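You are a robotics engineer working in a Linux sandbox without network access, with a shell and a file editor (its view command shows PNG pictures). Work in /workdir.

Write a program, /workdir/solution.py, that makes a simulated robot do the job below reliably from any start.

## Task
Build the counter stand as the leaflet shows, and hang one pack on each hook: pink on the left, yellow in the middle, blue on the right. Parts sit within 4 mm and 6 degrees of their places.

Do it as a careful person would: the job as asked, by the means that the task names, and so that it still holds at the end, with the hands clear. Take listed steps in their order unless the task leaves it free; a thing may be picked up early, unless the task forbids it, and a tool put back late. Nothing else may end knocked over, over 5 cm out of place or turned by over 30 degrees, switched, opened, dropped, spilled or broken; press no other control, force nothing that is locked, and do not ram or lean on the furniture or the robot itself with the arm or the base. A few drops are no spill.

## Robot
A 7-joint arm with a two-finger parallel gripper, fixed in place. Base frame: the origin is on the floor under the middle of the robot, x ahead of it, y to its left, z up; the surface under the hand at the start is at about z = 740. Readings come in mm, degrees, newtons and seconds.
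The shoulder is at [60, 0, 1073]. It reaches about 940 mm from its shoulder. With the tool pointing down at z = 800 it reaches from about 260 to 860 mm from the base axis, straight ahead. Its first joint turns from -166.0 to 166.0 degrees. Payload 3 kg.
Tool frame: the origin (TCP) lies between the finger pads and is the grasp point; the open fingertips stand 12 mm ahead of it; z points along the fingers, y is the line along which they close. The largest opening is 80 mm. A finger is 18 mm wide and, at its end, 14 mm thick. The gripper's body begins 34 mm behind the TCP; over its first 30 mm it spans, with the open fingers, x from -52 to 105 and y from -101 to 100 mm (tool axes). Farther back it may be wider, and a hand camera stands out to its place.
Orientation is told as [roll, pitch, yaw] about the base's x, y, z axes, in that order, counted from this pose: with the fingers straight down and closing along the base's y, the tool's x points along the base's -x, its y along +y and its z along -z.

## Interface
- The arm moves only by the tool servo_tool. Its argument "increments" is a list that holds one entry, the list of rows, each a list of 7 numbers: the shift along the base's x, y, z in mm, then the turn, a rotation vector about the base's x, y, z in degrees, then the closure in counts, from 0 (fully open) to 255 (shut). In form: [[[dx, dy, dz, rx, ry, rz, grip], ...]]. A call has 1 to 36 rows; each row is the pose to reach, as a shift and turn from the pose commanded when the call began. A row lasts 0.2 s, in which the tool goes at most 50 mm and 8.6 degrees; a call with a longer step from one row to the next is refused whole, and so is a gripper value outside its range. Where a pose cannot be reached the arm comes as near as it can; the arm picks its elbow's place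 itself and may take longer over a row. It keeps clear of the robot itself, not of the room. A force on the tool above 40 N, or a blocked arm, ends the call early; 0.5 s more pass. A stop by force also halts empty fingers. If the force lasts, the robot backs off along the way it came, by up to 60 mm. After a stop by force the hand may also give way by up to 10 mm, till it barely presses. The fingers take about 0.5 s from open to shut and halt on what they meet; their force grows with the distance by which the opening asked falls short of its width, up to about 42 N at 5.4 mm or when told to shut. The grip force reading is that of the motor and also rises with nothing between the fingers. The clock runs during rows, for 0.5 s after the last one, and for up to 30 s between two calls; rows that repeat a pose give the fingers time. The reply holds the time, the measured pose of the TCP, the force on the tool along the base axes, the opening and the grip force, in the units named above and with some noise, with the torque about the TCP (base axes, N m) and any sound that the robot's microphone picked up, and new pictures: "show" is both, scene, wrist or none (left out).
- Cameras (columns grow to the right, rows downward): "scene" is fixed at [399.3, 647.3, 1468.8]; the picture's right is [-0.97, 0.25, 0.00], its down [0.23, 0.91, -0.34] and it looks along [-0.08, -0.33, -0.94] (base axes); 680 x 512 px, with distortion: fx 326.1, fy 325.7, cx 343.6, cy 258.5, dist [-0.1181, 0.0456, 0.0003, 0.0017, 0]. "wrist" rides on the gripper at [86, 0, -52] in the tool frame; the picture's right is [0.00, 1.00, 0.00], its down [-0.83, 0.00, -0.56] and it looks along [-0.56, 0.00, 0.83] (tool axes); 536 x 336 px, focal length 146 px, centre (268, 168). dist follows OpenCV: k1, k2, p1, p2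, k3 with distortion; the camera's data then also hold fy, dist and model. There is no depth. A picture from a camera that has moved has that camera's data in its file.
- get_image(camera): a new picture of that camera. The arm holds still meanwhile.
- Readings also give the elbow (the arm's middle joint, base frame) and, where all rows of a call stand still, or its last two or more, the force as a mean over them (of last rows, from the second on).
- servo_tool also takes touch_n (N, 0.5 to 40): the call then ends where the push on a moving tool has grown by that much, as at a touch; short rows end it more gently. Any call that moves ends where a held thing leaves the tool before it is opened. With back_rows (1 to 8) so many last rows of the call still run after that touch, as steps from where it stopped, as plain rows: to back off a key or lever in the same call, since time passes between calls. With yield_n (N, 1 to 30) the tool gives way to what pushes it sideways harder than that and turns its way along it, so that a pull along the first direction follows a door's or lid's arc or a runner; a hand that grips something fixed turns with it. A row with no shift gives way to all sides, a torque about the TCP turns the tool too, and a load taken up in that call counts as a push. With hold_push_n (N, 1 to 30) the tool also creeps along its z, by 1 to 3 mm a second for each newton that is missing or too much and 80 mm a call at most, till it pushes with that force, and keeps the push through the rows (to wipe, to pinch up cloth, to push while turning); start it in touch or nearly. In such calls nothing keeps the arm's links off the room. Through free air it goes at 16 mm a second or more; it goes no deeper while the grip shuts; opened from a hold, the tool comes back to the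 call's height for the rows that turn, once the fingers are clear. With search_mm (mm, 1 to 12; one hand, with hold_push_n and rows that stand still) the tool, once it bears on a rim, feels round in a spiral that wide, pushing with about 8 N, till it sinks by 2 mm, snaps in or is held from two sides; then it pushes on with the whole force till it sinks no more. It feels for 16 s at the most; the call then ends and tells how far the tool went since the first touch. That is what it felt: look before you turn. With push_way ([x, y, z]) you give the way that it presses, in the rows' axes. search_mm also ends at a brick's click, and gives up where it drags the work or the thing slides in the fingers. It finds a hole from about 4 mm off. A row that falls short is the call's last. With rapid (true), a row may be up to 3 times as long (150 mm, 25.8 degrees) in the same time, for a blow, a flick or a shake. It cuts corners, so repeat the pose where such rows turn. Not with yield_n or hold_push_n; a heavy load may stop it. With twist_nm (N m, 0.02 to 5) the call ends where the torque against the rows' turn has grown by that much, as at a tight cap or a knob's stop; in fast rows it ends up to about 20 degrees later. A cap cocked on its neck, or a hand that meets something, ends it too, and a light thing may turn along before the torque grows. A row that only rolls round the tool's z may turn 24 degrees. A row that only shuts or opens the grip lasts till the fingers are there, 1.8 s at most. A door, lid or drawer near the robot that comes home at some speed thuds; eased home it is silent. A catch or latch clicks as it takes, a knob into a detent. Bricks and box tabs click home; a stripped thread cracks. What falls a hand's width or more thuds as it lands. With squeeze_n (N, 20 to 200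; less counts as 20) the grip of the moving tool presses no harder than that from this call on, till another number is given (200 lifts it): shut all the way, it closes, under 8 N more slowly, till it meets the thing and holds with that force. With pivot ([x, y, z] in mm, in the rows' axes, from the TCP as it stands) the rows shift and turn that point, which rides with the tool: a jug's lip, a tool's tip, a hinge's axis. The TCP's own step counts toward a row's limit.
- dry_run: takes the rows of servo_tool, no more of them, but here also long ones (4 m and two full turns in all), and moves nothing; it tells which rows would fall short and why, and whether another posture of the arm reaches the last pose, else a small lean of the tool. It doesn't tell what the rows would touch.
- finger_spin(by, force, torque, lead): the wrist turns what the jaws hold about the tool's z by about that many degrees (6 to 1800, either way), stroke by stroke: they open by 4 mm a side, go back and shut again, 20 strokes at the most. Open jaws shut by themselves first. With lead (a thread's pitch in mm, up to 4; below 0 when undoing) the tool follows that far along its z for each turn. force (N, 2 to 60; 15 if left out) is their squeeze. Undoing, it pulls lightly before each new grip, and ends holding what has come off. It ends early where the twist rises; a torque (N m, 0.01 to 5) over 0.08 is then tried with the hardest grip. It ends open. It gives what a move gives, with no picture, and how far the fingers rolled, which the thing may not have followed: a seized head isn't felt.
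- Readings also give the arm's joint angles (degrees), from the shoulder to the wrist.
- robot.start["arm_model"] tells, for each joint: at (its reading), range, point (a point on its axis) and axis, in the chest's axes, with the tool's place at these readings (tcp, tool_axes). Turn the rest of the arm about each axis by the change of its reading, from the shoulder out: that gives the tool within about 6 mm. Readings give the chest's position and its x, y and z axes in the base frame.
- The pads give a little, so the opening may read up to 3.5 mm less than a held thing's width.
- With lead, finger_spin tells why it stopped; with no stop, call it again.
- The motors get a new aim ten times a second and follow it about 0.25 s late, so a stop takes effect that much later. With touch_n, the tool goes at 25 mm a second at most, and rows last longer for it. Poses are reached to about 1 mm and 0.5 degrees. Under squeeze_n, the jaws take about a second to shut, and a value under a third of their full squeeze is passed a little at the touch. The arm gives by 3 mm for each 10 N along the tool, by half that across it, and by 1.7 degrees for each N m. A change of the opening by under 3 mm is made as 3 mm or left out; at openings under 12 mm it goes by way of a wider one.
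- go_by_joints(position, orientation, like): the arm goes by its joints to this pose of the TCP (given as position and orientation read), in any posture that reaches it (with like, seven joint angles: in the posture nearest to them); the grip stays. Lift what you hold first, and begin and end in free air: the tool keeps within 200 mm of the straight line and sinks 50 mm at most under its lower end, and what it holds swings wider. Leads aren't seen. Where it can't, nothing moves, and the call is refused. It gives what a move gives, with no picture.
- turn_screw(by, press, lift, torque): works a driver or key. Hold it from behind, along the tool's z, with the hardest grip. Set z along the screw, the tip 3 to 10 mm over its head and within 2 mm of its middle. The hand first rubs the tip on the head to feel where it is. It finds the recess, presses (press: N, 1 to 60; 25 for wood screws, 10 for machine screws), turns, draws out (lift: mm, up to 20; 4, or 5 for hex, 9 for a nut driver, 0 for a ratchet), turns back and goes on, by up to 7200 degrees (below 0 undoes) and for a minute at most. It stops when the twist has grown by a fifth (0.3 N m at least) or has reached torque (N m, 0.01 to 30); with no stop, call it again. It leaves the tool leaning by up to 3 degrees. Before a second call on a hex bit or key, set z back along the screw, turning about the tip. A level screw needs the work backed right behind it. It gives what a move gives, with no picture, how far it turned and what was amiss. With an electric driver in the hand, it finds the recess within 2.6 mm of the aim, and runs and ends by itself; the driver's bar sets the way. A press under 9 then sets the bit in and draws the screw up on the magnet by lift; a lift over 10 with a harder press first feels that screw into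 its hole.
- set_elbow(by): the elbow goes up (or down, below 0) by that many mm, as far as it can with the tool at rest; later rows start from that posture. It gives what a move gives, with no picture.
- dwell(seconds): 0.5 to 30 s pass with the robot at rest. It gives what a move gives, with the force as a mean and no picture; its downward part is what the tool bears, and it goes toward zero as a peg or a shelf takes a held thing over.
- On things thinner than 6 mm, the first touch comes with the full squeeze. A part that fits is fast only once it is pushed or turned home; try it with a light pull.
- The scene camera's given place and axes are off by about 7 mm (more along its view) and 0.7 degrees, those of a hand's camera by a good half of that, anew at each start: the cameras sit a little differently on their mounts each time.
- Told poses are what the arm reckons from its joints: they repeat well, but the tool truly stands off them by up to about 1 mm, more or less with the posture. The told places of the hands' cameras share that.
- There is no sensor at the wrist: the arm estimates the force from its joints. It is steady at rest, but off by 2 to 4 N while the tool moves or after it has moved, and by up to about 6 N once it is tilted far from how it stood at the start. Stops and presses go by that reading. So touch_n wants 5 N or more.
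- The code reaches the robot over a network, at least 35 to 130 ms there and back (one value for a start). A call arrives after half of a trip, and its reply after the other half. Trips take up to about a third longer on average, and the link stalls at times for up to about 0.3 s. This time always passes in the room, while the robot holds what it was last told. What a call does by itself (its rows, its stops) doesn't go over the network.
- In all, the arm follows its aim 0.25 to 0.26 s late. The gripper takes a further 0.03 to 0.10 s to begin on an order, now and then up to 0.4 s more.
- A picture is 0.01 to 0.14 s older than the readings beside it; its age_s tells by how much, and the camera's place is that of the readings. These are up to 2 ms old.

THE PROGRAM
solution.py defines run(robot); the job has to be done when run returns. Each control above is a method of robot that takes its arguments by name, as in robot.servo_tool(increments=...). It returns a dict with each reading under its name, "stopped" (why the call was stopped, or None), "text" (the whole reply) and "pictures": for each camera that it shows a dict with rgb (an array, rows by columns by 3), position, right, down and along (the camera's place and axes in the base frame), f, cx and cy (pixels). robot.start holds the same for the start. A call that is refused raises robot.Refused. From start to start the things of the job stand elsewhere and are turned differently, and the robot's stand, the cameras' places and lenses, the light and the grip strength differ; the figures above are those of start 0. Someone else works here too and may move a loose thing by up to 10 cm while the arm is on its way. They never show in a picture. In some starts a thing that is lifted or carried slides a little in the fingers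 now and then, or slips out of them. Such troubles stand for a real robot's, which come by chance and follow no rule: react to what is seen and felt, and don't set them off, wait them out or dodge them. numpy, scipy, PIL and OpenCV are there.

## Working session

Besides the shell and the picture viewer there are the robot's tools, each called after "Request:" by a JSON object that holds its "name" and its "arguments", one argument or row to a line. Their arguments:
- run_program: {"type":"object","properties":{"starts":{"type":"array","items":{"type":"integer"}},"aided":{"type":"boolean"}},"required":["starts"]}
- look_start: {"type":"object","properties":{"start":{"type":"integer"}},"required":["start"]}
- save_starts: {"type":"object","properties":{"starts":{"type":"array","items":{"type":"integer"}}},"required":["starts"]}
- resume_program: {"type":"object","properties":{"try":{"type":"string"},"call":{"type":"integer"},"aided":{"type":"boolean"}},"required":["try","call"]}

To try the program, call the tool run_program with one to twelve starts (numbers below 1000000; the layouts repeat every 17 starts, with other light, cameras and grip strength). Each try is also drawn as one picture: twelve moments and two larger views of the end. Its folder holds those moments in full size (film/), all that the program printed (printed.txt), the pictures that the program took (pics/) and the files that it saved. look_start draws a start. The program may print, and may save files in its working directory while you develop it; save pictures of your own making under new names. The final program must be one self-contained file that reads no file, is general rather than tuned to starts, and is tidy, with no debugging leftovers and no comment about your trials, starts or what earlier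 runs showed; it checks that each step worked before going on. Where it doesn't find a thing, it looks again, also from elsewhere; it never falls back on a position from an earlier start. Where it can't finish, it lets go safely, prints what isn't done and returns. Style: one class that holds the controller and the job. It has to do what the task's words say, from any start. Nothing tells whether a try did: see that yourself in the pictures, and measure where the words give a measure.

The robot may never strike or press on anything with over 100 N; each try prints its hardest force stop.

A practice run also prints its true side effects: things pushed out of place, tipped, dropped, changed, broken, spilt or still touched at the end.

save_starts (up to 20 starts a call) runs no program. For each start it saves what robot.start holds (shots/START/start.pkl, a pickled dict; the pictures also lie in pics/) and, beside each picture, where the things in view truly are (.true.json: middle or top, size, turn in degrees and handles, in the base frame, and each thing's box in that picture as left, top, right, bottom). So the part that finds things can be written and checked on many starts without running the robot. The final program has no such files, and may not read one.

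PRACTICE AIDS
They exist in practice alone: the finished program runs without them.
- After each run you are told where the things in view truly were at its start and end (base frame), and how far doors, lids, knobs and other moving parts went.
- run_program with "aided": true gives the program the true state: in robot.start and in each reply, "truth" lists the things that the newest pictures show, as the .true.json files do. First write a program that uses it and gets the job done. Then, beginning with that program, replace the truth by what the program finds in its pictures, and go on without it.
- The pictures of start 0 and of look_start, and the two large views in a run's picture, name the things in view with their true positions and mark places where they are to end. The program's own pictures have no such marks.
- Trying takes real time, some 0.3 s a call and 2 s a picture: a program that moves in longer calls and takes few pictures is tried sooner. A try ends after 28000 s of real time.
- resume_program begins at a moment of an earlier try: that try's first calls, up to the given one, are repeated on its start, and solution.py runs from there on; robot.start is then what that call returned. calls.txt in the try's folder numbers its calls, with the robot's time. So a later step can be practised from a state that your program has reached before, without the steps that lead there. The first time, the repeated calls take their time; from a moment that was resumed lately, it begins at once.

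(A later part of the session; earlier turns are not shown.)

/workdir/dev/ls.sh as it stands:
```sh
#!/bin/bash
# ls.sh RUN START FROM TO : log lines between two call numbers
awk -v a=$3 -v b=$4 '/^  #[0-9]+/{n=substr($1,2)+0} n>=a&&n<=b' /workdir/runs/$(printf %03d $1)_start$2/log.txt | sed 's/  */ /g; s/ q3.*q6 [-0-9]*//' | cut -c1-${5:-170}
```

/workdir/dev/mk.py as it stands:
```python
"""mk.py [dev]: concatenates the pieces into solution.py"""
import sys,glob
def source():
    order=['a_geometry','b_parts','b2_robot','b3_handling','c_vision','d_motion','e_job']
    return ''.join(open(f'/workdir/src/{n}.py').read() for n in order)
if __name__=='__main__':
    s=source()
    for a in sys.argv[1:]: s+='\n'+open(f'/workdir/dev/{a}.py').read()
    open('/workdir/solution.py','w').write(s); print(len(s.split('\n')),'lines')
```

```bash
cd /workdir/src; sed -n 331,640p e_job.py
```

```text
            if tuple(shift) not in ends:
                end = pose(*shift) @ thing.pose
                strain = (self._efforts(thing, end, [LIFT], grasps)[0] + grasps.cost).min()
                ends[tuple(shift)] = min(strain, HOPELESS) if self._can_shift(thing, end, LIFT[:3, 3]) else HOPELESS
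            rooms = self._room_at(points + np.linspace((0, 0, 0), shift, 8)[:, None])
            blocked = ((rooms == 0) & (points[:, 2] < PLATES - 2)).sum(1)
            repeats = sum(np.exp(-(norm(middle + shift - aim) / 40) ** 2) for aim in self.dragged)
            strain = ends[tuple(shift)]
            cost = (costs.min() + length / (40 if strain < HOPELESS else -20) - np.minimum(rooms[-1], 50).mean() / 6
                    + 15 * repeats + 2 * min(blocked.max() - blocked[0], 5))
            moves.append(Record(thing=thing, tool=tools[costs.argmin()], shift=shift, run_up=run_up, strain=strain,
                                cost=cost))
        return min(moves, key=lambda move: move.cost + move.strain, default=None)

    def _easy_move(self, thing, goal):
        """The move that brings a part on; one that lies awkwardly is dragged first, if that promises to help."""
        moves = [self._direct_move(thing, goal)]
        if not moves[0] or moves[0].strain > STRAINED:
            moves.append(self._stopover_move(thing, goal))
        fallen = thing.astray and thing.pose[2, 3] < CRADLE_FLOORS[0]
        if fallen and not any(moves):
            if self._room_at(transform(thing.pose, thing.shape.points)).min() >= MAP_CELL:
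                return None
            moves.append(self._stopover_move(thing))
        moves = [move for move in moves if move]
        strain = min([HOPELESS, *(move.strain + 4 * len(self.snags) for move in moves)])
        if fallen and strain > STRAINED:
            drag = self._drag_move(thing)
            if drag and drag.strain + 7 * len(self.dragged) < strain - 5:
                return drag
        return min(moves, key=lambda move: move.cost + 10 * (move.stop is not None), default=None)

    def _choose(self, place):
        """The next move for a place.  Stray parts go first; hooks for the right side come from the right."""
        goal, loose = self._goal(place), self._loose(place.name)
        strays, ready = ([thing for thing in loose if thing.astray == astray] for astray in (True, False))
        side = -1 if goal[1, 3] < -20 and place.name == "hook" else 1
        usual = partial(self._direct_move, usual=True)
        for things, plan in [*itertools.product((strays, ready), (usual, self._easy_move)), (loose, self._clearing_move),
                             (strays, lambda thing, _: self._stopover_move(thing) or self._drag_move(thing))]:
            if moves := [move for thing in things if (move := plan(thing, goal))]:
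                return min(moves, key=lambda move: move.cost + side * norm(move.thing.pose[:2, 3] * (3, 1)) / 80)
        place.tries += 4
        for thing in loose:
            self._doubt(thing)
        raise RuntimeError(f"no {place.name} can be taken")

    # ------------------------------------------------------------------ handling

    def _bring(self, goal):
        if not self._travel(goal):
            raise RuntimeError("there is no free way")

    def _take(self, move):
        """Looks at a part from just above, grips it and lifts it."""
        thing, grasp = move.thing, move.grasp
        thing.origin = thing.pose = thing.pose @ pose(rz=move.flip)
        rolled = grasp.pose @ pose(rx=move.roll)
        self.snags.append((thing.pose @ rolled, grasp.width))
        self.opening = opening_for(thing, grasp.width, move.roll)
        self._bring(thing.pose @ rolled @ BACK)
        spread = (3, 3, 3, 2, 2, 2) if thing.astray else (3, 3, 1, 0.5, 1, 2)
        if not self._measure(thing, [self._photo()], spread, earlier=thing.views):
            self.snags.pop()
            raise RuntimeError(f"the {thing.name} is no longer where it was")
        tool = thing.pose @ rolled
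        if not (self._feel(tool @ pose(z=-40)) and self._feel(tool, 3)):
            self._abandon(thing, f"the fingers met something on their way to the {thing.name}")
        if grasp.sink:
            self._feel(tool @ pose(z=grasp.sink), 1)
            self._run([self.tool @ pose(z=-0.4)], 1)
        self._set_opening(0, squeeze_n=20 if grasp.width > 30 else 200)
        if not max(0.4 * grasp.width, 0.95 * grasp.width - 3.5) < self.reply["opening"] < grasp.width + 2:
            self._set_opening(opening_for(thing, grasp.width, move.roll))
            self._abandon(thing, f"the fingers missed the {thing.name}")
        snags, self.snags = self.snags, []
        off = difference(np.eye(4), inv(self.tool) @ tool)
        self.held, self.held_width = thing, grasp.width
        self.grip = from_twist(off * (1, 0, 1, 0, 1, 0)) @ inv(grasp.pose)
        if not self._run([LIFT @ self.tool], 8, touch_n=25):
            self.snags = snags
            self._run([tool], 4, touch_n=12)
            self._release()
            self._doubt(thing)
            raise RuntimeError(f"the {thing.name} did not come free")

    def _drag(self, move):
        """Drags a part with the shut fingers: they push it from behind, or they press on it."""
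        thing, self.opening = move.thing, 0
        self.dragged.append(middle_of(thing)[:3, 3] + move.shift)
        self._bring(move.tool @ BACK)
        self._doubt(thing)
        arrived = self._feel(move.tool @ pose(z=-15))
        if arrived and move.run_up:
            if not self._run([move.tool], 1.5, touch_n=8):
                self._run([self.tool @ pose(z=-1.5)], 2)
            self._feel(pose(*move.shift * (1 + move.run_up / norm(move.shift))) @ self.tool, 4)
        elif arrived and not self._feel(pose(z=-10) @ move.tool, 1):
            self._run([pose(*move.shift) @ self.tool], 5, hold_push_n=6, push_way=[0, 0, -1], touch_n=18)
        thing.pose = pose(*(self.tool - move.tool)[:2, 3]) @ thing.pose
        self._feel(self.tool @ BACK, 8)

    def _abandon(self, thing, reason):
        self._feel(self.tool @ BACK)
        self._doubt(thing)
        raise RuntimeError(reason)

    def _release(self):
        """Opens the fingers and draws them back."""
        thing, self.held = self.held, None
        self._set_opening(opening_for(thing, self.held_width))
        self._feel(self.tool @ BACK, 8)

    def _gauge(self, view):
        """Measures how the part sits in the fingers; it may have slid down between them."""
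        thing, tool = self.held, self.tool
        self.hand = Record(pose=tool, shape=shape(*[("clear", s) for s in hand_solids(self.held_width + 0.2)[:7]]))
        self._fit(thing, [view], tool, (0.01, 0.5, 0.01, 0.5, 0.01, 0.5), (3, 2, 1.5))
        way = tool[:3, :3] @ (-tool[2, 0], 0, 0.1 - tool[2, 2])
        way /= norm(way)
        starts, merits = shifts(np.outer(SLIDES, way)) @ thing.pose, []
        for thing.pose in starts:
            merits.append(self._agreement(thing, view, way))
        thing.pose = starts[np.argmax(merits * np.where(SLIDES < 2, 1, 0.9))]
        self._fit(thing, [view], tool, (1.5, 0.3, 0.7, 0.3, 1.5, 0.3))
        self.grip = inv(tool) @ thing.pose

    def _set_down(self, stop):
        """Lowers the held part till it touches, and lets go of it."""
        thing = self.held
        self._bring(around(stop, SET_DOWN)[0] @ inv(self.grip))
        self._gauge(self._photo())
        above, near, below = around(stop, SET_DOWN) @ inv(self.grip)
        if self._feel(above) and self._feel(near):
            self._feel(below, 1)
        thing.origin = thing.pose
        self._release()
        self._doubt(thing)

    def _unload(self):
        """Sets the held part down: in one of its rests, or as it is held, or at last on whatever is under it."""
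        thing = self.held
        grasp = np.rec.array([(inv(self.grip), self.held_width, 0, 0)], GRASP)
        for rests in (HANDLING[thing.name].rests, [grounded(thing)]):
            if not self.held:
                return
            stops = [(cost + self._efforts(thing, stop, SET_DOWN[:-1], grasp)[0][0], stop)
                     for stop, cost in self._stops(thing, rests)]
            cost, stop = min(stops, key=lambda entry: entry[0], default=(np.inf, None))
            if cost < np.inf:
                self._attempt(partial(self._set_down, stop))
        if self.held:
            self._feel(pose(z=-self.tool[2, 3]) @ self.tool, 3)
            self._release()
            self._doubt(thing)

    def _enter(self, path, height):
        """Feels along the way into a place, and tells whether the part got below a height; if not, it backs out."""
        done = 0
        while done < len(path) - 1 and self._feel(path[done]):
            done += 1
        if done == len(path) - 1:
            self._feel(path[-1])
            if self.held.pose[2, 3] < height:
                return True
        self._run(path[:max(done, 1)][::-1], 8)
        return False

    def _put(self, place):
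        """Brings the held part into its place, lets go and checks how it sits."""
        thing, way = self.held, HANDLING[place.name]
        self._bring(around(self._goal(place), way.entry)[0] @ inv(self.grip))
        for *nudge, slack in way.tries:
            view = self._photo()
            self._gauge(view)
            if len(place.supports) == 1:
                support = place.supports[0].thing
                if not self._measure(support, [view], (1, 1, 0.5, 0.3, 1, 0.5), earlier=support.views[-1:]):
                    raise RuntimeError(f"the {support.name} is no longer in its place")
            goal = self._goal(place)
            if self._enter(pose(*nudge) @ around(goal, way.entry) @ inv(self.grip), goal[2, 3] + slack):
                break
        else:
            raise RuntimeError(f"the {thing.name} did not go into its place")
        self._release()
        thing.pose, thing.astray, place.thing, self.dragged = goal, False, thing, []
        self._check(place, [self._photo()], (2, 2, 1, 0.5, 2, 1))

    # ------------------------------------------------------------------ the job

    @staticmethod
    def _places():
        """The leaflet's steps in their order; a place's spot is given in the frame of what bears it."""
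        def place(name, spot, *supports):
            places.append(Record(name=name, spot=np.array([spot], float), supports=supports, thing=None, tries=0))
            return places[-1]

        places = []
        posts = [place("upright", (0, side * POST_Y, SOCKET_FLOOR)) for side in SIDES]
        place("strip", (CHANNEL_X, 0, CHANNEL_FLOOR))
        for floor in CRADLE_FLOORS:
            bar = place("bar", (CRADLE_X, 0, floor), *posts)
            hooks = {colour: place("hook", (0, NOTCHES[colour], NOTCH_FLOOR), bar)
                     for colour in ("blue", "pink", "yellow")}
            for colour, hook in hooks.items():
                place(colour, (PACK_X, 0, ARM_TOP), hook)
        place("header", (0, 0, SLOT_FLOOR - HEADER_TAB), *posts)
        return places

    @staticmethod
    def _goal(place):
        """The pose in which a part belongs, by the measured poses of what bears it."""
        bearers = [support.thing.pose for support in place.supports] or [np.eye(4)]
        points = transform(np.array(bearers), place.spot)[:, 0]
        if len(bearers) == 2:
            dx, dy, _ = points[0] - points[1]
            return pose(*points.mean(0), rz=np.degrees(np.arctan2(-dx, dy)))
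        return pose(*points[0]) @ pose(z=-HOLE[1] if place.name in NOTCHES else 0)

    def _sits(self, thing, place):
        """Whether a part is in a place; a pack may hang anywhere along its hook."""
        if thing.kind.two_faced and thing.pose[0, 0] < 0:
            thing.pose = thing.pose @ pose(rz=180)
        anchor, limits = (pose(z=HOLE[1]), (24, 7, 4.5, 12, 12, 25)) if place.name in NOTCHES else (
            shifts(thing.shape.middle), (3.5, 3.5, 3.5, 6, 8, 6))
        return (np.abs(difference(self._goal(place) @ anchor, thing.pose @ anchor)) < limits).all()

    def _check(self, place, views, spread, pivot=None):
        """Measures the part in a place, and doubts it unless it sits there."""
        thing = place.thing
        if self._measure(thing, views, spread, pivot) and not self._sits(thing, place):
            self._doubt(thing)

    def _measure_posts(self, posts):
        views = self._look_from(POST_VIEWS)
        for post in posts:
            post.thing.pose = self._goal(post)
            self._check(post, views, (0.4, 0.4, 0.5, 0.5, 0.5, 0.7), post.thing.pose @ pose(z=15))
        if not all(post.thing for post in posts):
            raise RuntimeError("an upright is not in its socket")

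    def _free_hemmed_bar(self):
        """Sets a bar aside if the uprights would later stand in the way of taking it."""
        self._take_stock()
        bars, grasps = self._loose("bar"), HANDLING["bar"].usual
        costs, things = [], self.things
        for self.things in (things + [new_thing("upright", self._goal(post)) for post in self.places[:2]], things):
            costs.append([min((move.cost for move in self._takes(bar, grasps)), default=50) for bar in bars])
        for bar, after, before in zip(bars, *costs):
            if (after > before + 2 or bar.pose[0, 3] > 0) and (move := self._stopover_move(bar)):
                self._take(move)
                self._set_down(move.stop)
                self._take_stock()

    def _advance(self):
        """Makes one move for the first place that is open; with none left, inspects the whole stand."""
        if self.held:
            self._unload()
        self._take_stock()
        place = next((place for place in self._open() if place.tries < TRIES), None)
        if place is None:
            return self._inspect()
        place.tries += 1
        if not self._loose(place.name):
            place.tries += 3
            return self._list_missing()
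        if len(place.supports) == 2:
            self._measure_posts(place.supports)
        move = self._choose(place)
        if move.shift is not None:
            return self._drag(move)
        self._take(move)
        if move.frees:
            self._doubt(move.frees)
        return self._put(place) if move.stop is None else self._set_down(move.stop)

    def _inspect(self):
        views = self._look_from(FRONT_VIEWS)
        for place in self.places:
            if place.thing and all(support.thing for support in place.supports):
                spread = (8, 3, 1, 3, 3, 5) if place.name in NOTCHES else (1, 2, 1, 0.5, 1, 0.5)
                self._check(place, views, spread)
        self.inspected = all(thing.sure for thing in self.things)

    def _attempt(self, step):
        """Runs a step, and tells whether it went through."""
        try:
            step()
        except (RuntimeError, ValueError, self.robot.Refused) as mishap:
            self.mishap = str(mishap)
            return False
        return True

    def build(self):
        if any(self._attempt(self._survey) for _ in range(5)):
            self._attempt(self._free_hemmed_bar)
            for _ in range(MOVES):
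                if self._attempt(self._advance) and self.inspected or self.reply["clock"] > PATIENCE:
                    break
            if self.held:
                self._attempt(self._unload)
            if not self.inspected:
                self._attempt(partial(self._bring, HOME))
        left = [place.name + " pack" * (place.name in NOTCHES) for place in self.places if not place.thing]
        print(f"Not done: {', '.join(left)}." if left else "The stand is built and the packs hang on their hooks.")


def run(robot):
    StandBuilder(robot).build()
```

```bash
cd /workdir/dev; python3 mk.py; cat log.py; cat drop.py; ./ls.sh 20 5 632 642
```

```text
1897 lines
# ---- development wrapper
import pickle, time, traceback, warnings
warnings.simplefilter('ignore')
np.set_printoptions(precision=1, suppress=True, linewidth=200)
LOG = []
MEASURE = True
def show(T): return np.r_[T[:3, 3], Rotation.from_matrix(T[:3, :3]).as_euler('xyz', degrees=True)]
def note(*a):
    LOG.append(' '.join(str(x) for x in a))
USUAL = ('clock', 'position', 'orientation', 'ft_force', 'ft_torque', 'opening', 'finger_force', 'joint angles', 'elbow', 'chest position', 'chest axes', 'mean force', "joints allow a turn about the tool's z of", 'stops so far')
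class Tape:
    def __init__(s, robot):
        s.robot, s.start, s.Refused, s.tape, s.b, s.pics = robot, robot.start, robot.Refused, [], None, 0
        s.keep('start', {}, robot.start)
    def keep(s, name, k, r):
        r = dict(r)
        if r.get('pictures'):
            r['pictures'] = {c: dict(p, rgb=cv2.imencode('.png', np.asarray(p['rgb']))[1].tobytes()) for c, p in r['pictures'].items()}
        s.tape.append((name, k, r))
    def __getattr__(s, name):
        def call(**k):
            r = getattr(s.robot, name)(**k); s.keep(name, k, r); n = len(s.tape) - 1
            if name == 'get_image':
                s.truth = r.get('truth', []); note('  #%d photo' % n); return r
            extra = [l[:150] for l in r['text'].split('\n') if l.split(':')[0] not in USUAL]
            T = inv(s.b.frame) @ s.b._tool_in_robot(r) @ DOWN
            note('  #%d %.0fs' % (n, r['clock']), name if name != 'servo_tool' else ('feel' if 'touch_n' in k else 'move'), show(T), 'F', r['ft_force'], 'op', r['opening'], 'q3 %.0f q4 %.0f q6 %.0f' % tuple(np.array(r['joint angles'])[[2, 3, 5]]), *extra)
            return r
        return call
class Logged(StandBuilder):
    def true(s, thing):
        c = transform(s.frame @ thing.pose, thing.shape.middle[None])[0]
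        T = sorted(getattr(s.robot, 'truth', []), key=lambda t: norm(t['centre'] - c))[:1]
        return ' '.join('| truth-est %s tilt %s' % ((t['centre'] - c) @ s.frame[:3, :3], t['tilt']) for t in T if norm(t['centre'] - c) < 60)
    def _survey(s):
        super()._survey()
        note('SURVEY frame', show(s.frame), 'eye', difference(np.eye(4), s.eye))
        for th in s.things[1:]:
            if th.name != 'holder': note('   ', th.name, '%.2f' % th.score, show(th.pose), '' if th.sure else 'UNSURE')
    def _measure(s, thing, views, *a, **k):
        before = thing.pose; r = super()._measure(thing, views, *a, **k)
        note('    fit', thing.name, '%.2f' % s._match(thing, views), show(thing.pose), 'moved', difference(before, thing.pose), s.true(thing)); return r
    def _gauge(s, view):
        before = s.grip; super()._gauge(view); d = difference(before, s.grip); m = transform(s.grip @ inv(before), np.zeros((1, 3)))[0]
        note('    gauge', s.held.name, '%.2f' % s._match(s.held, [view]), 'slide', m, d[3:], s.true(s.held), 'SLID' if norm(m) > 3.5 else '')
    def _doubt(s, thing):
        note('DOUBT', thing.name, show(thing.pose)); super()._doubt(thing)
    def _find_fallen(s, name, views, *a):
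        f = super()._find_fallen(name, views, *a)
        note('    search', name, len(views), *['%.2f %s %s' % (t.score, show(t.pose).round().astype(int).tolist(), s.true(t) if t is f[0] else '') for t in f[:2]]); return f
    def _locate(s, thing):
        note('LOCATE', thing.name, 'from call', len(s.robot.tape)); s.robot.states[len(s.robot.tape)] = snapshot(s)
        n = len(s.things); super()._locate(thing)
        note('FOUND' if len(s.things) == n else 'NOTFOUND', thing.name, '%.2f' % s.things[-1].score, show(s.things[-1].pose))
    def _choose(s, place):
        s.robot.states[len(s.robot.tape)] = snapshot(s); return super()._choose(place)
    def _take(s, o):
        T = o.thing.pose @ pose(rz=o.flip) @ o.grasp.pose
        note('TAKE', o.thing.name, show(o.thing.pose), 'tool', show(T @ DOWN), 'w', o.grasp.width, 'roll', o.roll, 'cost %.1f' % o.cost, 'sink' if o.grasp.sink else '', 'astray' if o.thing.astray else ''); return super()._take(o)
    def _drag(s, o):
        note('DRAG', o.thing.name, show(o.thing.pose), 'tool', show(o.tool @ DOWN), 'by', o.shift[:2], 'strain %.0f cost %.1f' % (o.strain, o.cost), 'PUSH' if o.run_up else ''); return super()._drag(o)
    def _put(s, place):
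        note('PUT', place.name, show(s._goal(place))); return super()._put(place)
    def _set_down(s, stop):
        note('SETDOWN', s.held.name, show(stop)); return super()._set_down(stop)
    def _plan(s, goal):
        c = super()._plan(goal)
        if c is None: note('NOWAY', show(s.tool @ DOWN), show(goal @ DOWN)); s.robot.states['noway%d' % len(s.robot.tape)] = dict(snapshot(s), goal=goal)
        return c
    def _inspect(s):
        super()._inspect(); h = s.places[-1].thing
        if h and s.inspected and MEASURE:
            t = new_thing('header', h.pose); vs = s._look_from(stations((-30, 150, 400, -10, 90), (-60, 0, 400, -10, 0), (-30, -150, 400, -10, -90), (0, 0, 410, 0, 90), (0, 0, 410, 0, -90)))
            keep = s.things; s.things = [x for x in keep if x is not h]; s._fit(t, vs, middle_of(t), (3, 3, 3, 1, 5, 1)); s.things = keep
            note('HEADER middle', show(middle_of(t)), len(vs), '%.2f' % s._match(t, vs))
    def _attempt(s, step):
        ok = super()._attempt(step)
        if not ok: note('MISHAP', s.mishap); s.robot.events.append('#%d %s' % (len(s.robot.tape) - 1, s.mishap))
        return ok
def snapshot(s):
    d = {k: getattr(s, k) for k in ('frame', 'eye', 'mount', 'white', 'table_tint', 'hand_rim', 'opening', 'grip', 'held_width')}
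    index = lambda x: next((k for k, t in enumerate(s.things) if t is x), None)
    return dict(d, room=s.room.astype(np.uint8), things=[(t.name, t.pose.copy(), t.sure, t.astray, next((n for n in HOLDERS if HOLDERS[n] is t.shape), None)) for t in s.things],
                placed=[index(p.thing) for p in s.places], held=index(s.held), snags=list(s.snags), dragged=list(s.dragged))
Builder = Logged
def run(robot):
    tape = Tape(robot); tape.states = {}; tape.events = []; b = Builder(tape); tape.b = b; t = time.time()
    try: b.build()
    except Exception:
        note(traceback.format_exc()); print(traceback.format_exc()[-300:])
        try: tape.get_image(camera='wrist'); tape.get_image(camera='scene')
        except Exception: pass
    note('real %.0f cpu %.0f' % (time.time() - t, time.process_time())); print(LOG[-1], 'calls', len(tape.tape), *tape.events[:8])
    open('log.txt', 'w').write('\n'.join(LOG) + '\n'); pickle.dump(tape.tape, open('tape.pkl', 'wb')); pickle.dump(tape.states, open('states.pkl', 'wb'))
# ---- development: lets parts fall, to practise finding them again
CHANCE, MOST, KINDS_DROPPED = 0.4, 4, ('hook', 'pink', 'yellow', 'blue')
PATIENCE = 2700
class Dropper(Logged):
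    dice, drops, due = None, 0, None
    def _take(s, o):
        if s.dice is None: s.dice = np.random.default_rng(int(np.asarray(s.robot.start['pictures']['scene']['rgb']).sum()) + int(time.time()))
        chance = CHANCE * (0.4 if o.thing.astray else 1)
        s.due = None
        if s.drops < MOST + 2 * (o.thing.name == 'header') and s.dice.random() < chance and (not KINDS_DROPPED or o.thing.name in KINDS_DROPPED):
            s.due = ('lift', s.dice.uniform(0.4, 0.9)) if s.dice.random() < 0.2 else ('way', s.dice.uniform(0.05, 0.95))
        return super()._take(o)
    def _servo(s, poses, **o):
        if s.held and s.due and len(poses) > 4 and (s.due[0] == 'lift') == ('touch_n' in o):
            k = int(len(poses) * s.due[1]); s.due = None; s.drops += 1; held, s.held = s.held, None
            steps = difference(s._tool_in_robot(s.reply), s.frame @ poses[[min(j, k) for j in range(min(k + 1, 34))]])
            wide = round(255 * (1 - min(s.held_width + 8, 80) / 80))
            s.reply = s.robot.servo_tool(increments=[[[*st, wide if j >= len(steps) - 1 else 255] for j, st in enumerate(steps.tolist())] + [[*steps[-1], wide]]])
            note('DROP', held.name, show(s.tool @ s.grip))
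            s.reply = s.robot.servo_tool(increments=[[[0] * 6 + [wide]] * 2])
            s.held = held; return super()._servo(np.array([s.tool] * 3))
        return super()._servo(poses, **o)
Builder = Dropper
 #632 photo
 search blue 4 0.95 [-204, -105, 6, 107, -90, 165] | truth-est [ 0.1 -0.6 0.6] tilt 90 0.48 [-219, -50, 78, 168, 37, 87] 
FOUND blue 0.95 [-203.6 -104.8 6. 106.7 -89.6 165. ]
TAKE blue [-203.6 -104.8 6. -106.7 89.6 -15. ] tool [-204.7 -70.8 19.9 -0.1 -0.4 1.7] w 42.0 roll 0 cost 26.3 astray
 #633 1501s move [-205.2 -70.5 71.7 -0. -0.4 1.7] F [0.6, -1.4, -1.7] op 52.7
 #634 photo
 fit blue 0.87 [-203.6 -104.7 6.1 106.8 -89.6 164.9] moved [0. 0.1 0.1 0. 0. 0. ] | truth-est [ 0. -0.6 0.5] tilt 90
 #635 1503s feel [-205.3 -70.4 60.6 -0. -0.4 1.7] F [1.1, -0.7, -2.1] op 52.7
 #636 1507s feel [-204.7 -70.1 20.2 -0.3 -0.6 1.7] F [1.0, -1.4, -0.2] op 52.7 stopped in row 15: the force on the tool changed by as much as was asked; the commanded pos
 #637 1508s move [-204.7 -70.1 20.2 -0.3 -0.6 1.8] F [1.3, -1.5, -1.1] op 44.3
 #638 1510s move [-204.7 -70.1 20.3 -0.3 -0.6 1.8] F [1.2, -1.6, -1.1] op 53.5
 #639 1512s feel [-205.1 -70.2 71.8 -0.3 -0.6 1.8] F [1.2, -1.8, -2.3] op 53.5
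DOUBT blue [-203.6 -104.7 6.1 106.8 -89.6 164.9]
MISHAP the fingers missed the blue
LOCATE blue from call 640
 #640 1520s move [-115.2 -59.8 309.7 3.8 -18.2 165.3] F [0.6, -1.3, -1.1] op 53.5
 #641 1522s move [-97.3 -58.1 275.1 0.2 -19.9 179.9] F [1.0, -1.1, -2.0] op 53.5
 #642 photo
```

Request:
{"name": "run_program", "arguments": {
  "starts": [101,102],
  "aided": false
}}

```text
start 101: the program ran to its end; ended at 959 s after 425 calls; force stops 0; side effects: none; picture: runs/021_start101/film.png
truly, at the start (base frame, mm): stand upright middle [742.0, 247.0, 890.0], turned -45.0 degrees; stand upright middle [799.0, 191.0, 890.0], turned -45.0 degrees; notched bar middle [381.0, 526.0, 751.0], turned 48.0 degrees; display hook middle [657.0, 197.0, 781.0], turned -45.0 degrees; hair clip pack middle [617.0, 23.0, 794.0], turned -45.0 degrees; display hook middle [685.0, 169.0, 781.0], turned -45.0 degrees; hair band pack middle [673.0, -34.0, 794.0], turned -45.0 degrees; display hook middle [714.0, 141.0, 781.0], turned -45.0 degrees; hair pin pack middle [560.0, 79.0, 794.0], turned -45.0 degrees; notched bar middle [279.0, 517.0, 759.0], turned 46.0 degrees; display hook middle [742.0, 112.0, 781.0], turned -45.0 degrees; hair clip pack middle [714.0, 7.0, 794.0], turned -45.0 degrees; display hook middle [770.0, 84.0, 781.0], turned -45.0 degrees; hair band pack middle [601.0, 120.0, 794.0], turned -45.0 degrees; display hook middle [798.0, 56.0, 781.0], turned -45.0 degrees; hair pin pack middle [658.0, 63.0, 794.0], turned -45.0 degrees
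truly, at the end (base frame, mm): stand upright middle [419.0, 476.0, 896.0], turned -45.0 degrees; stand upright middle [617.0, 278.0, 896.0], turned -45.0 degrees; notched bar middle [514.0, 373.0, 858.0], turned -45.0 degrees; display hook middle [493.0, 353.0, 984.0], turned -45.0 degrees; hair clip pack middle [428.0, 410.0, 930.0], turned 135.0 degrees; display hook middle [495.0, 354.0, 862.0], turned -45.0 degrees; hair band pack middle [489.0, 349.0, 930.0], turned -45.0 degrees; display hook middle [555.0, 294.0, 862.0], turned -45.0 degrees; hair pin pack middle [550.0, 289.0, 930.0], turned -45.0 degrees; notched bar middle [513.0, 372.0, 980.0], turned -45.0 degrees; display hook middle [434.0, 414.0, 862.0], turned -45.0 degrees; hair clip pack middle [430.0, 411.0, 808.0], turned -45.0 degrees; display hook middle [433.0, 413.0, 984.0], turned -45.0 degrees; hair band pack middle [490.0, 351.0, 808.0], turned -45.0 degrees; display hook middle [554.0, 292.0, 984.0], turned -45.0 degrees; hair pin pack middle [552.0, 290.0, 808.0], turned -45.0 degrees
The stand is built and the packs hang on their hooks.

start 102: the program ran to its end; ended at 696 s after 313 calls; force stops 0; side effects: none; picture: runs/021_start102/film.png
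truly, at the start (base frame, mm): stand upright middle [707.0, 282.0, 890.0], turned -45.0 degrees; stand upright middle [764.0, 226.0, 890.0], turned -45.0 degrees; notched bar middle [270.0, 531.0, 759.0], turned 45.0 degrees; display hook middle [622.0, 233.0, 781.0], turned -45.0 degrees; hair clip pack middle [581.0, 58.0, 794.0], turned -45.0 degrees; display hook middle [650.0, 204.0, 781.0], turned -45.0 degrees; hair band pack middle [638.0, 1.0, 794.0], turned -45.0 degrees; display hook middle [678.0, 176.0, 781.0], turned -45.0 degrees; hair pin pack middle [525.0, 114.0, 794.0], turned -45.0 degrees; notched bar middle [234.0, 566.0, 759.0], turned 45.0 degrees; display hook middle [707.0, 148.0, 781.0], turned -45.0 degrees; hair clip pack middle [679.0, 42.0, 794.0], turned -45.0 degrees; display hook middle [735.0, 119.0, 781.0], turned -45.0 degrees; hair band pack middle [566.0, 155.0, 794.0], turned -45.0 degrees; display hook middle [763.0, 91.0, 781.0], turned -45.0 degrees; hair pin pack middle [622.0, 99.0, 794.0], turned -45.0 degrees
truly, at the end (base frame, mm): stand upright middle [384.0, 511.0, 896.0], turned -45.0 degrees; stand upright middle [582.0, 313.0, 896.0], turned -45.0 degrees; notched bar middle [479.0, 408.0, 858.0], turned -45.0 degrees; display hook middle [458.0, 388.0, 984.0], turned -45.0 degrees; hair clip pack middle [395.0, 444.0, 930.0], turned -46.0 degrees; display hook middle [459.0, 389.0, 862.0], turned -45.0 degrees; hair band pack middle [455.0, 383.0, 930.0], turned -45.0 degrees; display hook middle [520.0, 329.0, 862.0], turned -45.0 degrees; hair pin pack middle [516.0, 324.0, 930.0], turned -45.0 degrees; notched bar middle [478.0, 407.0, 980.0], turned -45.0 degrees; display hook middle [399.0, 449.0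, 862.0], turned -45.0 degrees; hair clip pack middle [395.0, 445.0, 808.0], turned -45.0 degrees; display hook middle [399.0, 447.0, 984.0], turned -45.0 degrees; hair band pack middle [455.0, 386.0, 808.0], turned -45.0 degrees; display hook middle [519.0, 327.0, 984.0], turned -45.0 degrees; hair pin pack middle [516.0, 324.0, 808.0], turned -44.0 degrees
The stand is built and the packs hang on their hooks.
```

View /workdir/runs/021_start101/film.png

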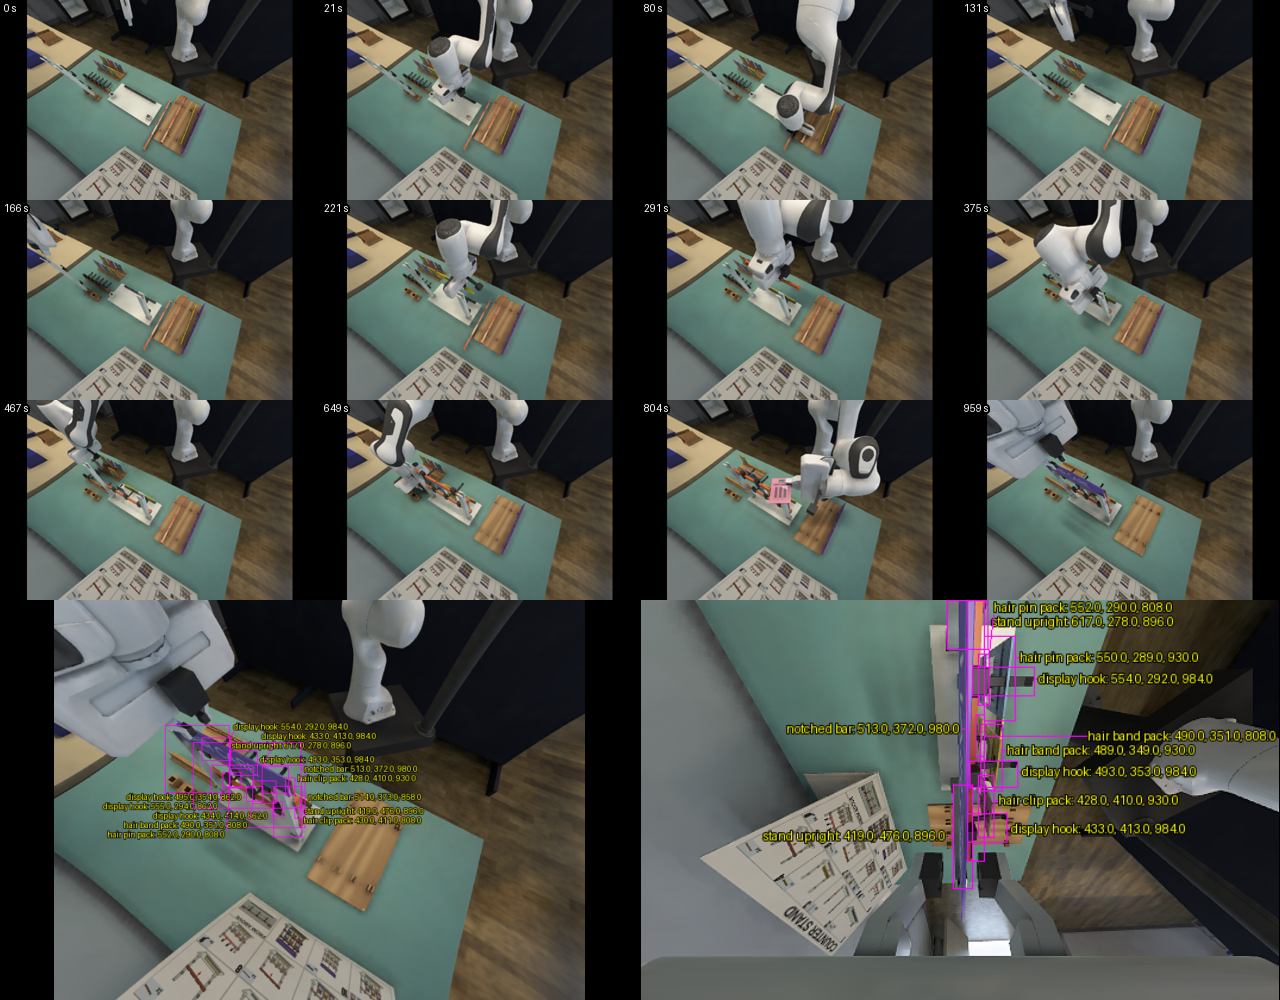

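```bash
cd /workdir; ls runs/021_start101 runs/021_start101/film; cat dev/ed.py dev/st.py dev/wh2.py
```

```text
runs/021_start101:
calls.txt
film
film.png
pics
printed.txt
solution.py

runs/021_start101/film:
00_0s.png
01_21s.png
02_80s.png
03_131s.png
04_166s.png
05_221s.png
06_291s.png
07_375s.png
08_467s.png
09_649s.png
10_804s.png
11_959s.png
def edit(p,*pairs):
    p='/workdir/src/'+p+'.py' if '/' not in p else p; s=open(p).read()
    for a,b in pairs:
        assert s.count(a)==1,(p,a,s.count(a))
        s=s.replace(a,b)
    open(p,'w').write(s)
"""state(run,start,call): builder restored at the latest snapshot; views(b,a,z): photos between calls"""
from gd import *
def state(run,start,call):
    S=pickle.load(open('/workdir/runs/%03d_start%d/states.pkl'%(run,start),'rb')); b=Off(tape(run,start))
    restore(b,S[max(k for k in S if isinstance(k,int) and k<=call)]); return b
def views(b,a,z): return [b.at(n) for n in b.photos if a<=n<=z]
def crops(b,vs,things,centre,half=70,k=3):
    out=[]
    for v in vs:
        im=draw(b,v,things,k,False) if things!='dark' else lib.big((b._colours(v)[things][...,None]*np.ones(3)*255).astype(np.uint8),k); u=(b._project(v,np.array(centre,float))[0]*k).astype(int); h=half*k
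        im=np.pad(im,((h,h),(h,h),(0,0))); u=np.clip(u,0,[im.shape[1]-2*h-1,im.shape[0]-2*h-1]) if b._project(v,np.array(centre,float))[1] else np.zeros(2,int)
        out.append(im[u[1]:u[1]+2*h,u[0]:u[0]+2*h][::-1,::-1])
    return out
from st import *
import warnings; warnings.simplefilter('ignore')
def who(b,t,tool,op):
    out=[]; things=b.things
    path=(tool@interpolate([np.eye(4),BACK],26,7))[None]
    for x in [None]+things:
        if x is t: continue
        b.things=[x] if x else []; g=b._clearance(path,b._posture(path[:,0]),op,0).min()
        if g<5: out.append('%s%.0f'%(x.name[:3] if x else 'arm',g))
        if x is None: base=g
        elif g>=base-0.01 and g<5: out.pop()
    b.things=things; return out
def takes(run,start,call,n=8):
    b=state(run,start,call); b.reply=next(b.t[j][2] for j in range(call,-1,-1) if 'position' in b.t[j][2])
    t=next(x for x in b._loose() if x.astray); print(t.name,show(t.pose),'lift',b._can_shift(t,t.pose,LIFT[:3,3]))
    G=grasps_for(t); T=t.pose@G.pose
    for m in sorted(b._takes(t,G),key=lambda m:m.cost)[:n]: print('  take',show(t.pose@pose(rz=m.flip)@m.grasp.pose@DOWN).round(),m.grasp.width,'%.0f'%m.cost)
    return b,t,G,T
```

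```bash
cd /workdir/dev; rm -rf src_v4; cp -r ../src src_v4; cat mce.py; cat why.py; cat fake.py; ls /tmp/*.pkl 2>/dev/null | head -30
```

```text
"""mce.py SEED FROM TO [kinds]: the planner on simulated drops"""
from mc import *
def hits(b,tool,opening,things):
    S=hand_solids(opening); pts=np.vstack([transform(tool,np.vstack([s,(s[:,None]+s[None]).reshape(-1,3)/2])) for s in S[:7]])
    return any(((np.abs(transform(inv(o.pose),pts)[:,None]-o.shape.centres)-o.shape.halves).max(2)<-1).any() for o in things)
class M(B):
    def settle(s,t): t.pose=phys.drop(t,[x for x in s.things if x is not t]+CL)
    def _locate(s,t):
        n=len(s._look_at(middle_of(t)[:3,3],150+t.shape.size.max()/6,4)); t.sure=t.astray=True
        if n<2: s.log.append('BLIND')
    def _set_down(s,stop):
        t=s.held; super()._set_down(stop)
        if stop[2,3]<200: s.settle(t)
    def _take(s,o):
        tool=o.thing.pose@pose(rz=o.flip)@o.grasp.pose@pose(rx=o.roll)
        if o.thing.astray and hits(s,tool,opening_for(o.thing,o.grasp.width,o.roll),CL):
            s.snags.append((tool,o.grasp.width)); s._doubt(o.thing); raise RuntimeError('met')
        super()._take(o)
    def _drag(s,o):
        t=o.thing; s.robot.width=0; s.log.append(('PUSH%s' if o.run_up else 'DRAG%s')%o.shift[:2].round().astype(int).tolist()); P=t.pose; s._feel=lambda g,stride=5:s._run([g],stride) and stride!=1; super()._drag(o); del s._feel; t.pose=P
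        if not o.run_up and t.shape.size.min()>5 and np.random.rand()<0.6: return s.log.append('slip')
        for k in range(10):
            g=separation(t,np.array([t.pose,pose(*o.shift/10,)@t.pose,pose(*o.shift/10+(0,0,2))@t.pose]),[x for x in s.things if x is not t]+CL)
            if g[1:].max()<g[0]-1: s.log.append('stuck%d'%k); break
            t.pose=pose(*o.shift/10)@t.pose; s.settle(t)
    def _choose(s,place):
        m=super()._choose(place)
        if not m.thing.astray and getattr(m,'stop',0) is None:
            m.thing.pose=s._goal(place); place.thing=m.thing; s.reply=s.robot._set(s._posture(HOME[None])[0],HOME); raise Skip()
        return m
    def _measure_posts(s,p): pass
class Skip(Exception): pass
def case(d):
    i,st,P,E=d; b,t=load(i,st); b.__class__=M; t.pose=E; b.robot.width=0.; b.opening=0.; b.reply['opening']=0.; t.sure=False; return b,t
def play(b,t):
    for _ in range(45):
        try: b._attempt(b._advance)
        except Skip: continue
        if not any(x.astray for x in b._loose()) and all(x.sure for x in b.things): return True
        if b.inspected or ' '.join(b.log).count('can be taken')>=2 or len(b.log)>40: return False
if __name__=='__main__':
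    D=pickle.load(open('/tmp/drops_%s.pkl'%sys.argv[1],'rb')); only=[a for a in sys.argv[4:] if not a.isdigit()]; ids=[int(a) for a in sys.argv[4:] if a.isdigit()]
    for k in ids or range(int(sys.argv[2]),min(int(sys.argv[3]),len(D))):
        b,t=case(D[k]); t0=time.time(); m=middle_of(t)[:3,3]; up=int(np.abs(t.pose[2,:3]).argmax()); n=sum(p.thing is not None for p in b.places)
        if only and t.name not in only or t.name=='upright' and m[2]>150: continue
        desc='%d %s#%d L%d %s %s%s%.0f'%(k,t.name,n,D[k][0],m.round().astype(int).tolist(),'-+'[int(t.pose[2,up]>0)],'xyz'[up],np.degrees(np.arccos(min(abs(t.pose[2,up]),1))))
        if m[2]<-20: print('OFF',desc); continue
        ok=play(b,t)
        print('OK ' if ok else 'BAD',(desc+' '+' '.join(b.log)).replace('[there is no free way]','[NFW]').replace(', ',',').replace(' can be taken','')[:170],'%.0fs'%(time.time()-t0),flush=True)
from mce import *
def blame(b,path,load=None,floor=CLUTTER):
    """who limits the clearance along a path"""
    op=max(b.opening,b.reply['opening']); g=b._clearance([path],b.reply['joint angles'],op,floor,load=load)[0]; k=g.argmin(); things=b.things; out=[]
    q,_,e=b._follow(path[None],np.array([b.reply['joint angles']]))
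    for t in things:
        b.things=[t]; x=b._clearance([path],b.reply['joint angles'],op,floor,load=load)[0]
        if x[k]<g[k]+0.5 and e[0,k]>g[k]+0.5: out.append(t.name)
    b.things=things
    return 'start %.0f end %.0f min %.0f at %s ease %.0f q %s %s'%(g[0],g[-1],g[k],show(path[k]@DOWN).round(),e[0,k],q[0,k].round(),out[:3])
def explain(b,goal):
    turns=b._turns(goal); R=b._routes(turns); P=[interpolate(b._corners(k,turns),20,7) for _,k in R]
    G=b._clearance(P,b.reply['joint angles'],max(b.opening,b.reply['opening']),CLUTTER,load=b.held); k=G.min(1).argmax()
    print('NOWAY',show(b.tool@DOWN).round(),show(goal@DOWN).round(),np.round(b.reply['joint angles']),'\n    ',blame(b,P[k],b.held))
class X(M):
    def _easy_move(s,t,goal):
        tk=s._takes(t,grasps_for(t)); d=s._direct_move(t,goal); so=s._stopover_move(t,goal)
        m=super()._easy_move(t,goal)
        print('  ',t.name,show(middle_of(t)).round(),'lift',s._can_shift(t,t.pose,LIFT[:3,3]),'takes',len(tk),'%.0f'%min([99]+[x.cost for x in tk]),'direct',d and '%.0f/%.0f'%(d.strain,d.cost),'stop',so and '%.0f/%.0f'%(so.strain,so.cost),'->',m and m.shift is not None and (m.shift.round(),round(m.strain),round(m.cost)),flush=True)
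        return m
if __name__=='__main__':
    D=pickle.load(open('/tmp/drops_%s.pkl'%sys.argv[1],'rb'))
    for k in map(int,sys.argv[2:]):
        b,t=case(D[k]); b.__class__=X; print(k,show(inv(b.frame)@shifts(b.arm.points[1]))[:3]); print(play(b,t),*b.log)
"""kinematic stand-in for the robot, vision stubbed"""
import sys,time,pickle,os; sys.path.insert(0,'/workdir/dev')
from lib import survey,SURV
from mk import source
exec(source())
np.set_printoptions(precision=1,suppress=True,linewidth=170)
def show(T): return np.r_[T[:3,3],Rotation.from_matrix(T[:3,:3]).as_euler('xyz',degrees=True)]
class Fake:
    Refused=KeyError
    def __init__(s,i):
        s.d=survey(i); s.start=s.d['L'][0]; s.r=dict(s.start); s.rows=0; s.calls=0; s.pics=0; s.elb=0; s.maxq3=0
    def _set(s,q,T):
        b=s.b; P=b._chain(q[None])[1][0,3]; R=b.frame@T@DOWN
        s.r=dict(s.r); s.r.update({'joint angles':q.tolist(),'position':R[:3,3].tolist(),'orientation':Rotation.from_matrix(R[:3,:3]).as_euler('xyz',degrees=True).tolist(),'elbow':transform(b.frame,P[None])[0].tolist(),'stopped':None})
        return s.r
    def servo_tool(s,increments,**k):
        b=s.b; rows=np.array(increments[0]); s.rows+=len(rows)+2.5; s.calls+=1
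        st=np.diff(np.vstack([np.zeros(7),rows]),axis=0); assert len(rows)<=36 and norm(st[:,:3],axis=1).max()<50,st
        T=inv(b.frame)@moved(b._tool_in_robot(s.r),rows[:,:6]); path=interpolate([b.tool,*T],15,4)
        q,_,f=b._follow(path[None],np.array([s.r['joint angles']]))
        if f.min()<-3: b.log.append('FAULT%s'%q[0,f[0].argmin()].round())
        o=80*(1-rows[-1,6]/255)
        s.maxq3=max(s.maxq3,abs(q[0,:,2]).max())
        if b.held: o=b.held_width
        elif o==0: o=s.width
        s.r['opening']=o
        return s._set(q[0,-1],T[-1])
    def set_elbow(s,by):
        s.elb+=1; s.calls+=1; s.rows+=7; return s._set(s.b._posture(s.b.tool[None])[0],s.b.tool)
def truth(i):
    th=[]
    def add(n,p):
        th.append(new_thing(n,p))
        if n in HOLDERS: th.append(new_thing('holder',p,body=HOLDERS[n]))
    add('base',np.eye(4))
    for y in (-250,-330): add('upright',pose(65,y,8))
    for k in range(6): add('hook',pose(-10.5,-225-40*k,39.5,ry=-2))
    for x,cs in ((-189,('blue','pink','yellow')),(-131,('yellow','blue','pink'))):
        for k,c in enumerate(cs): add(c,pose(x,-240-80*k,8))
    for n,p in pickle.load(open('/workdir/dev/loose.pkl','rb'))[i]: add(n,p)
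    return th
class B(StandBuilder):
    verbose=False
    def _survey(s):
        d=s.robot.d; s.frame=pose(*d['O'],rz=d['yaw']); s.things=truth(s.i); s.log=[]; s._view(s.robot.start)
        bare=np.zeros(s.room.shape,np.uint8); bare[2:-8,6:-6]=1
        for P in [transform(t.pose,t.shape.corners) for t in s.things]+[box(-234,86,225,405,0,8),box(-200,-120,-440,-200,0,8),box(-30,90,-450,-200,0,8)]:
            cv2.fillConvexPoly(bare,cv2.convexHull(((P[:,:2]-TABLE[:,0])//10)[:,::-1].astype(np.int32)),0)
        s.room=10*cv2.distanceTransform(bare,cv2.DIST_L2,3)
        s._look_from(OVERVIEW[1:2])
    def _photo(s): s.robot.pics+=1
    def _measure(s,*a,**k): return True
    def _match(s,*a): return 1
    def _gauge(s,v): pass
    def _locate(s,t):
        n=len(s._look_at(middle_of(t)[:3,3],150+t.shape.size.max()/6,4)); t.sure=t.astray=True; s.log.append('L%d'%n)
    def _set_down(s,stop):
        t=s.held; s.log.append('->%s'%show(stop)[[0,1,2]].round().astype(int).tolist()); super()._set_down(stop); t.pose=stop
    def _attempt(s,step):
        ok=super()._attempt(step)
        if not ok: s.log.append('[%s]'%s.mishap)
        return ok
    def _take(s,o):
        name=o.thing.name; s.robot.width=o.grasp.width
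        T=o.thing.pose@pose(rz=o.flip)@o.grasp.pose
        s.log.append('%s:%.0f'%(name[:2],o.cost)+('(t%.0f%s%s)'%(np.degrees(np.arccos(-T[2,2].clip(-1,1))),'r%d'%o.roll if o.roll else '','s' if o.grasp.sink else '') if o.thing.astray or o.roll or o.grasp.cost>6 else ''))
        super()._take(o)
    def _plan(s,goal):
        c=super()._plan(goal)
        if c is None: s.log.append('NOWAY%s%s'%(show(s.tool@DOWN).round(),show(goal@DOWN).round()) if s.verbose else 'NOWAY'); return c
        g=s._clearance([interpolate([s.tool,*c],8,3)],s.reply['joint angles'],max(s.opening,s.reply['opening']),CLUTTER,load=s.held)[0]
        if g.min()<min(g[0],g[-1],8)-1.5: s.log.append('!%.0f'%g.min())
        return c
def make(i):
    r=Fake(i); b=B(r); r.b=b; b.i=i; return b
if __name__=='__main__':
    for i in [int(a) for a in sys.argv[1:]] or SURV:
        b=make(i); r=b.robot; b.verbose=len(sys.argv)==2; t=time.time(); b.build()
        print(i,' '.join(b.log),'| rows %.0fs calls %d pics %d elbow %d q3 %.0f cpu %.0f'%(r.rows*.2,r.calls,r.pics,r.elb,r.maxq3,time.time()-t))
/tmp/drops_1.pkl
/tmp/drops_2.pkl
/tmp/drops_3.pkl
/tmp/gc.pkl
/tmp/gd.pkl
/tmp/sv_12_4.pkl
/tmp/sv_12_9.pkl
/tmp/sv_13_1.pkl
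/tmp/sv_13_10.pkl
/tmp/sv_13_11.pkl
/tmp/sv_13_12.pkl
/tmp/sv_13_13.pkl
/tmp/sv_13_14.pkl
/tmp/sv_13_2.pkl
/tmp/sv_13_3.pkl
/tmp/sv_13_5.pkl
/tmp/sv_13_6.pkl
/tmp/sv_13_7.pkl
/tmp/sv_13_8.pkl
/tmp/sv_15_13.pkl
/tmp/sv_15_14.pkl
/tmp/sv_15_2.pkl
/tmp/sv_15_5.pkl
/tmp/sv_15_6.pkl
/tmp/sv_15_7.pkl
/tmp/sv_15_8.pkl
/tmp/sv_15_9.pkl
/tmp/sv_16_0.pkl
/tmp/sv_16_12.pkl
/tmp/sv_16_15.pkl
```

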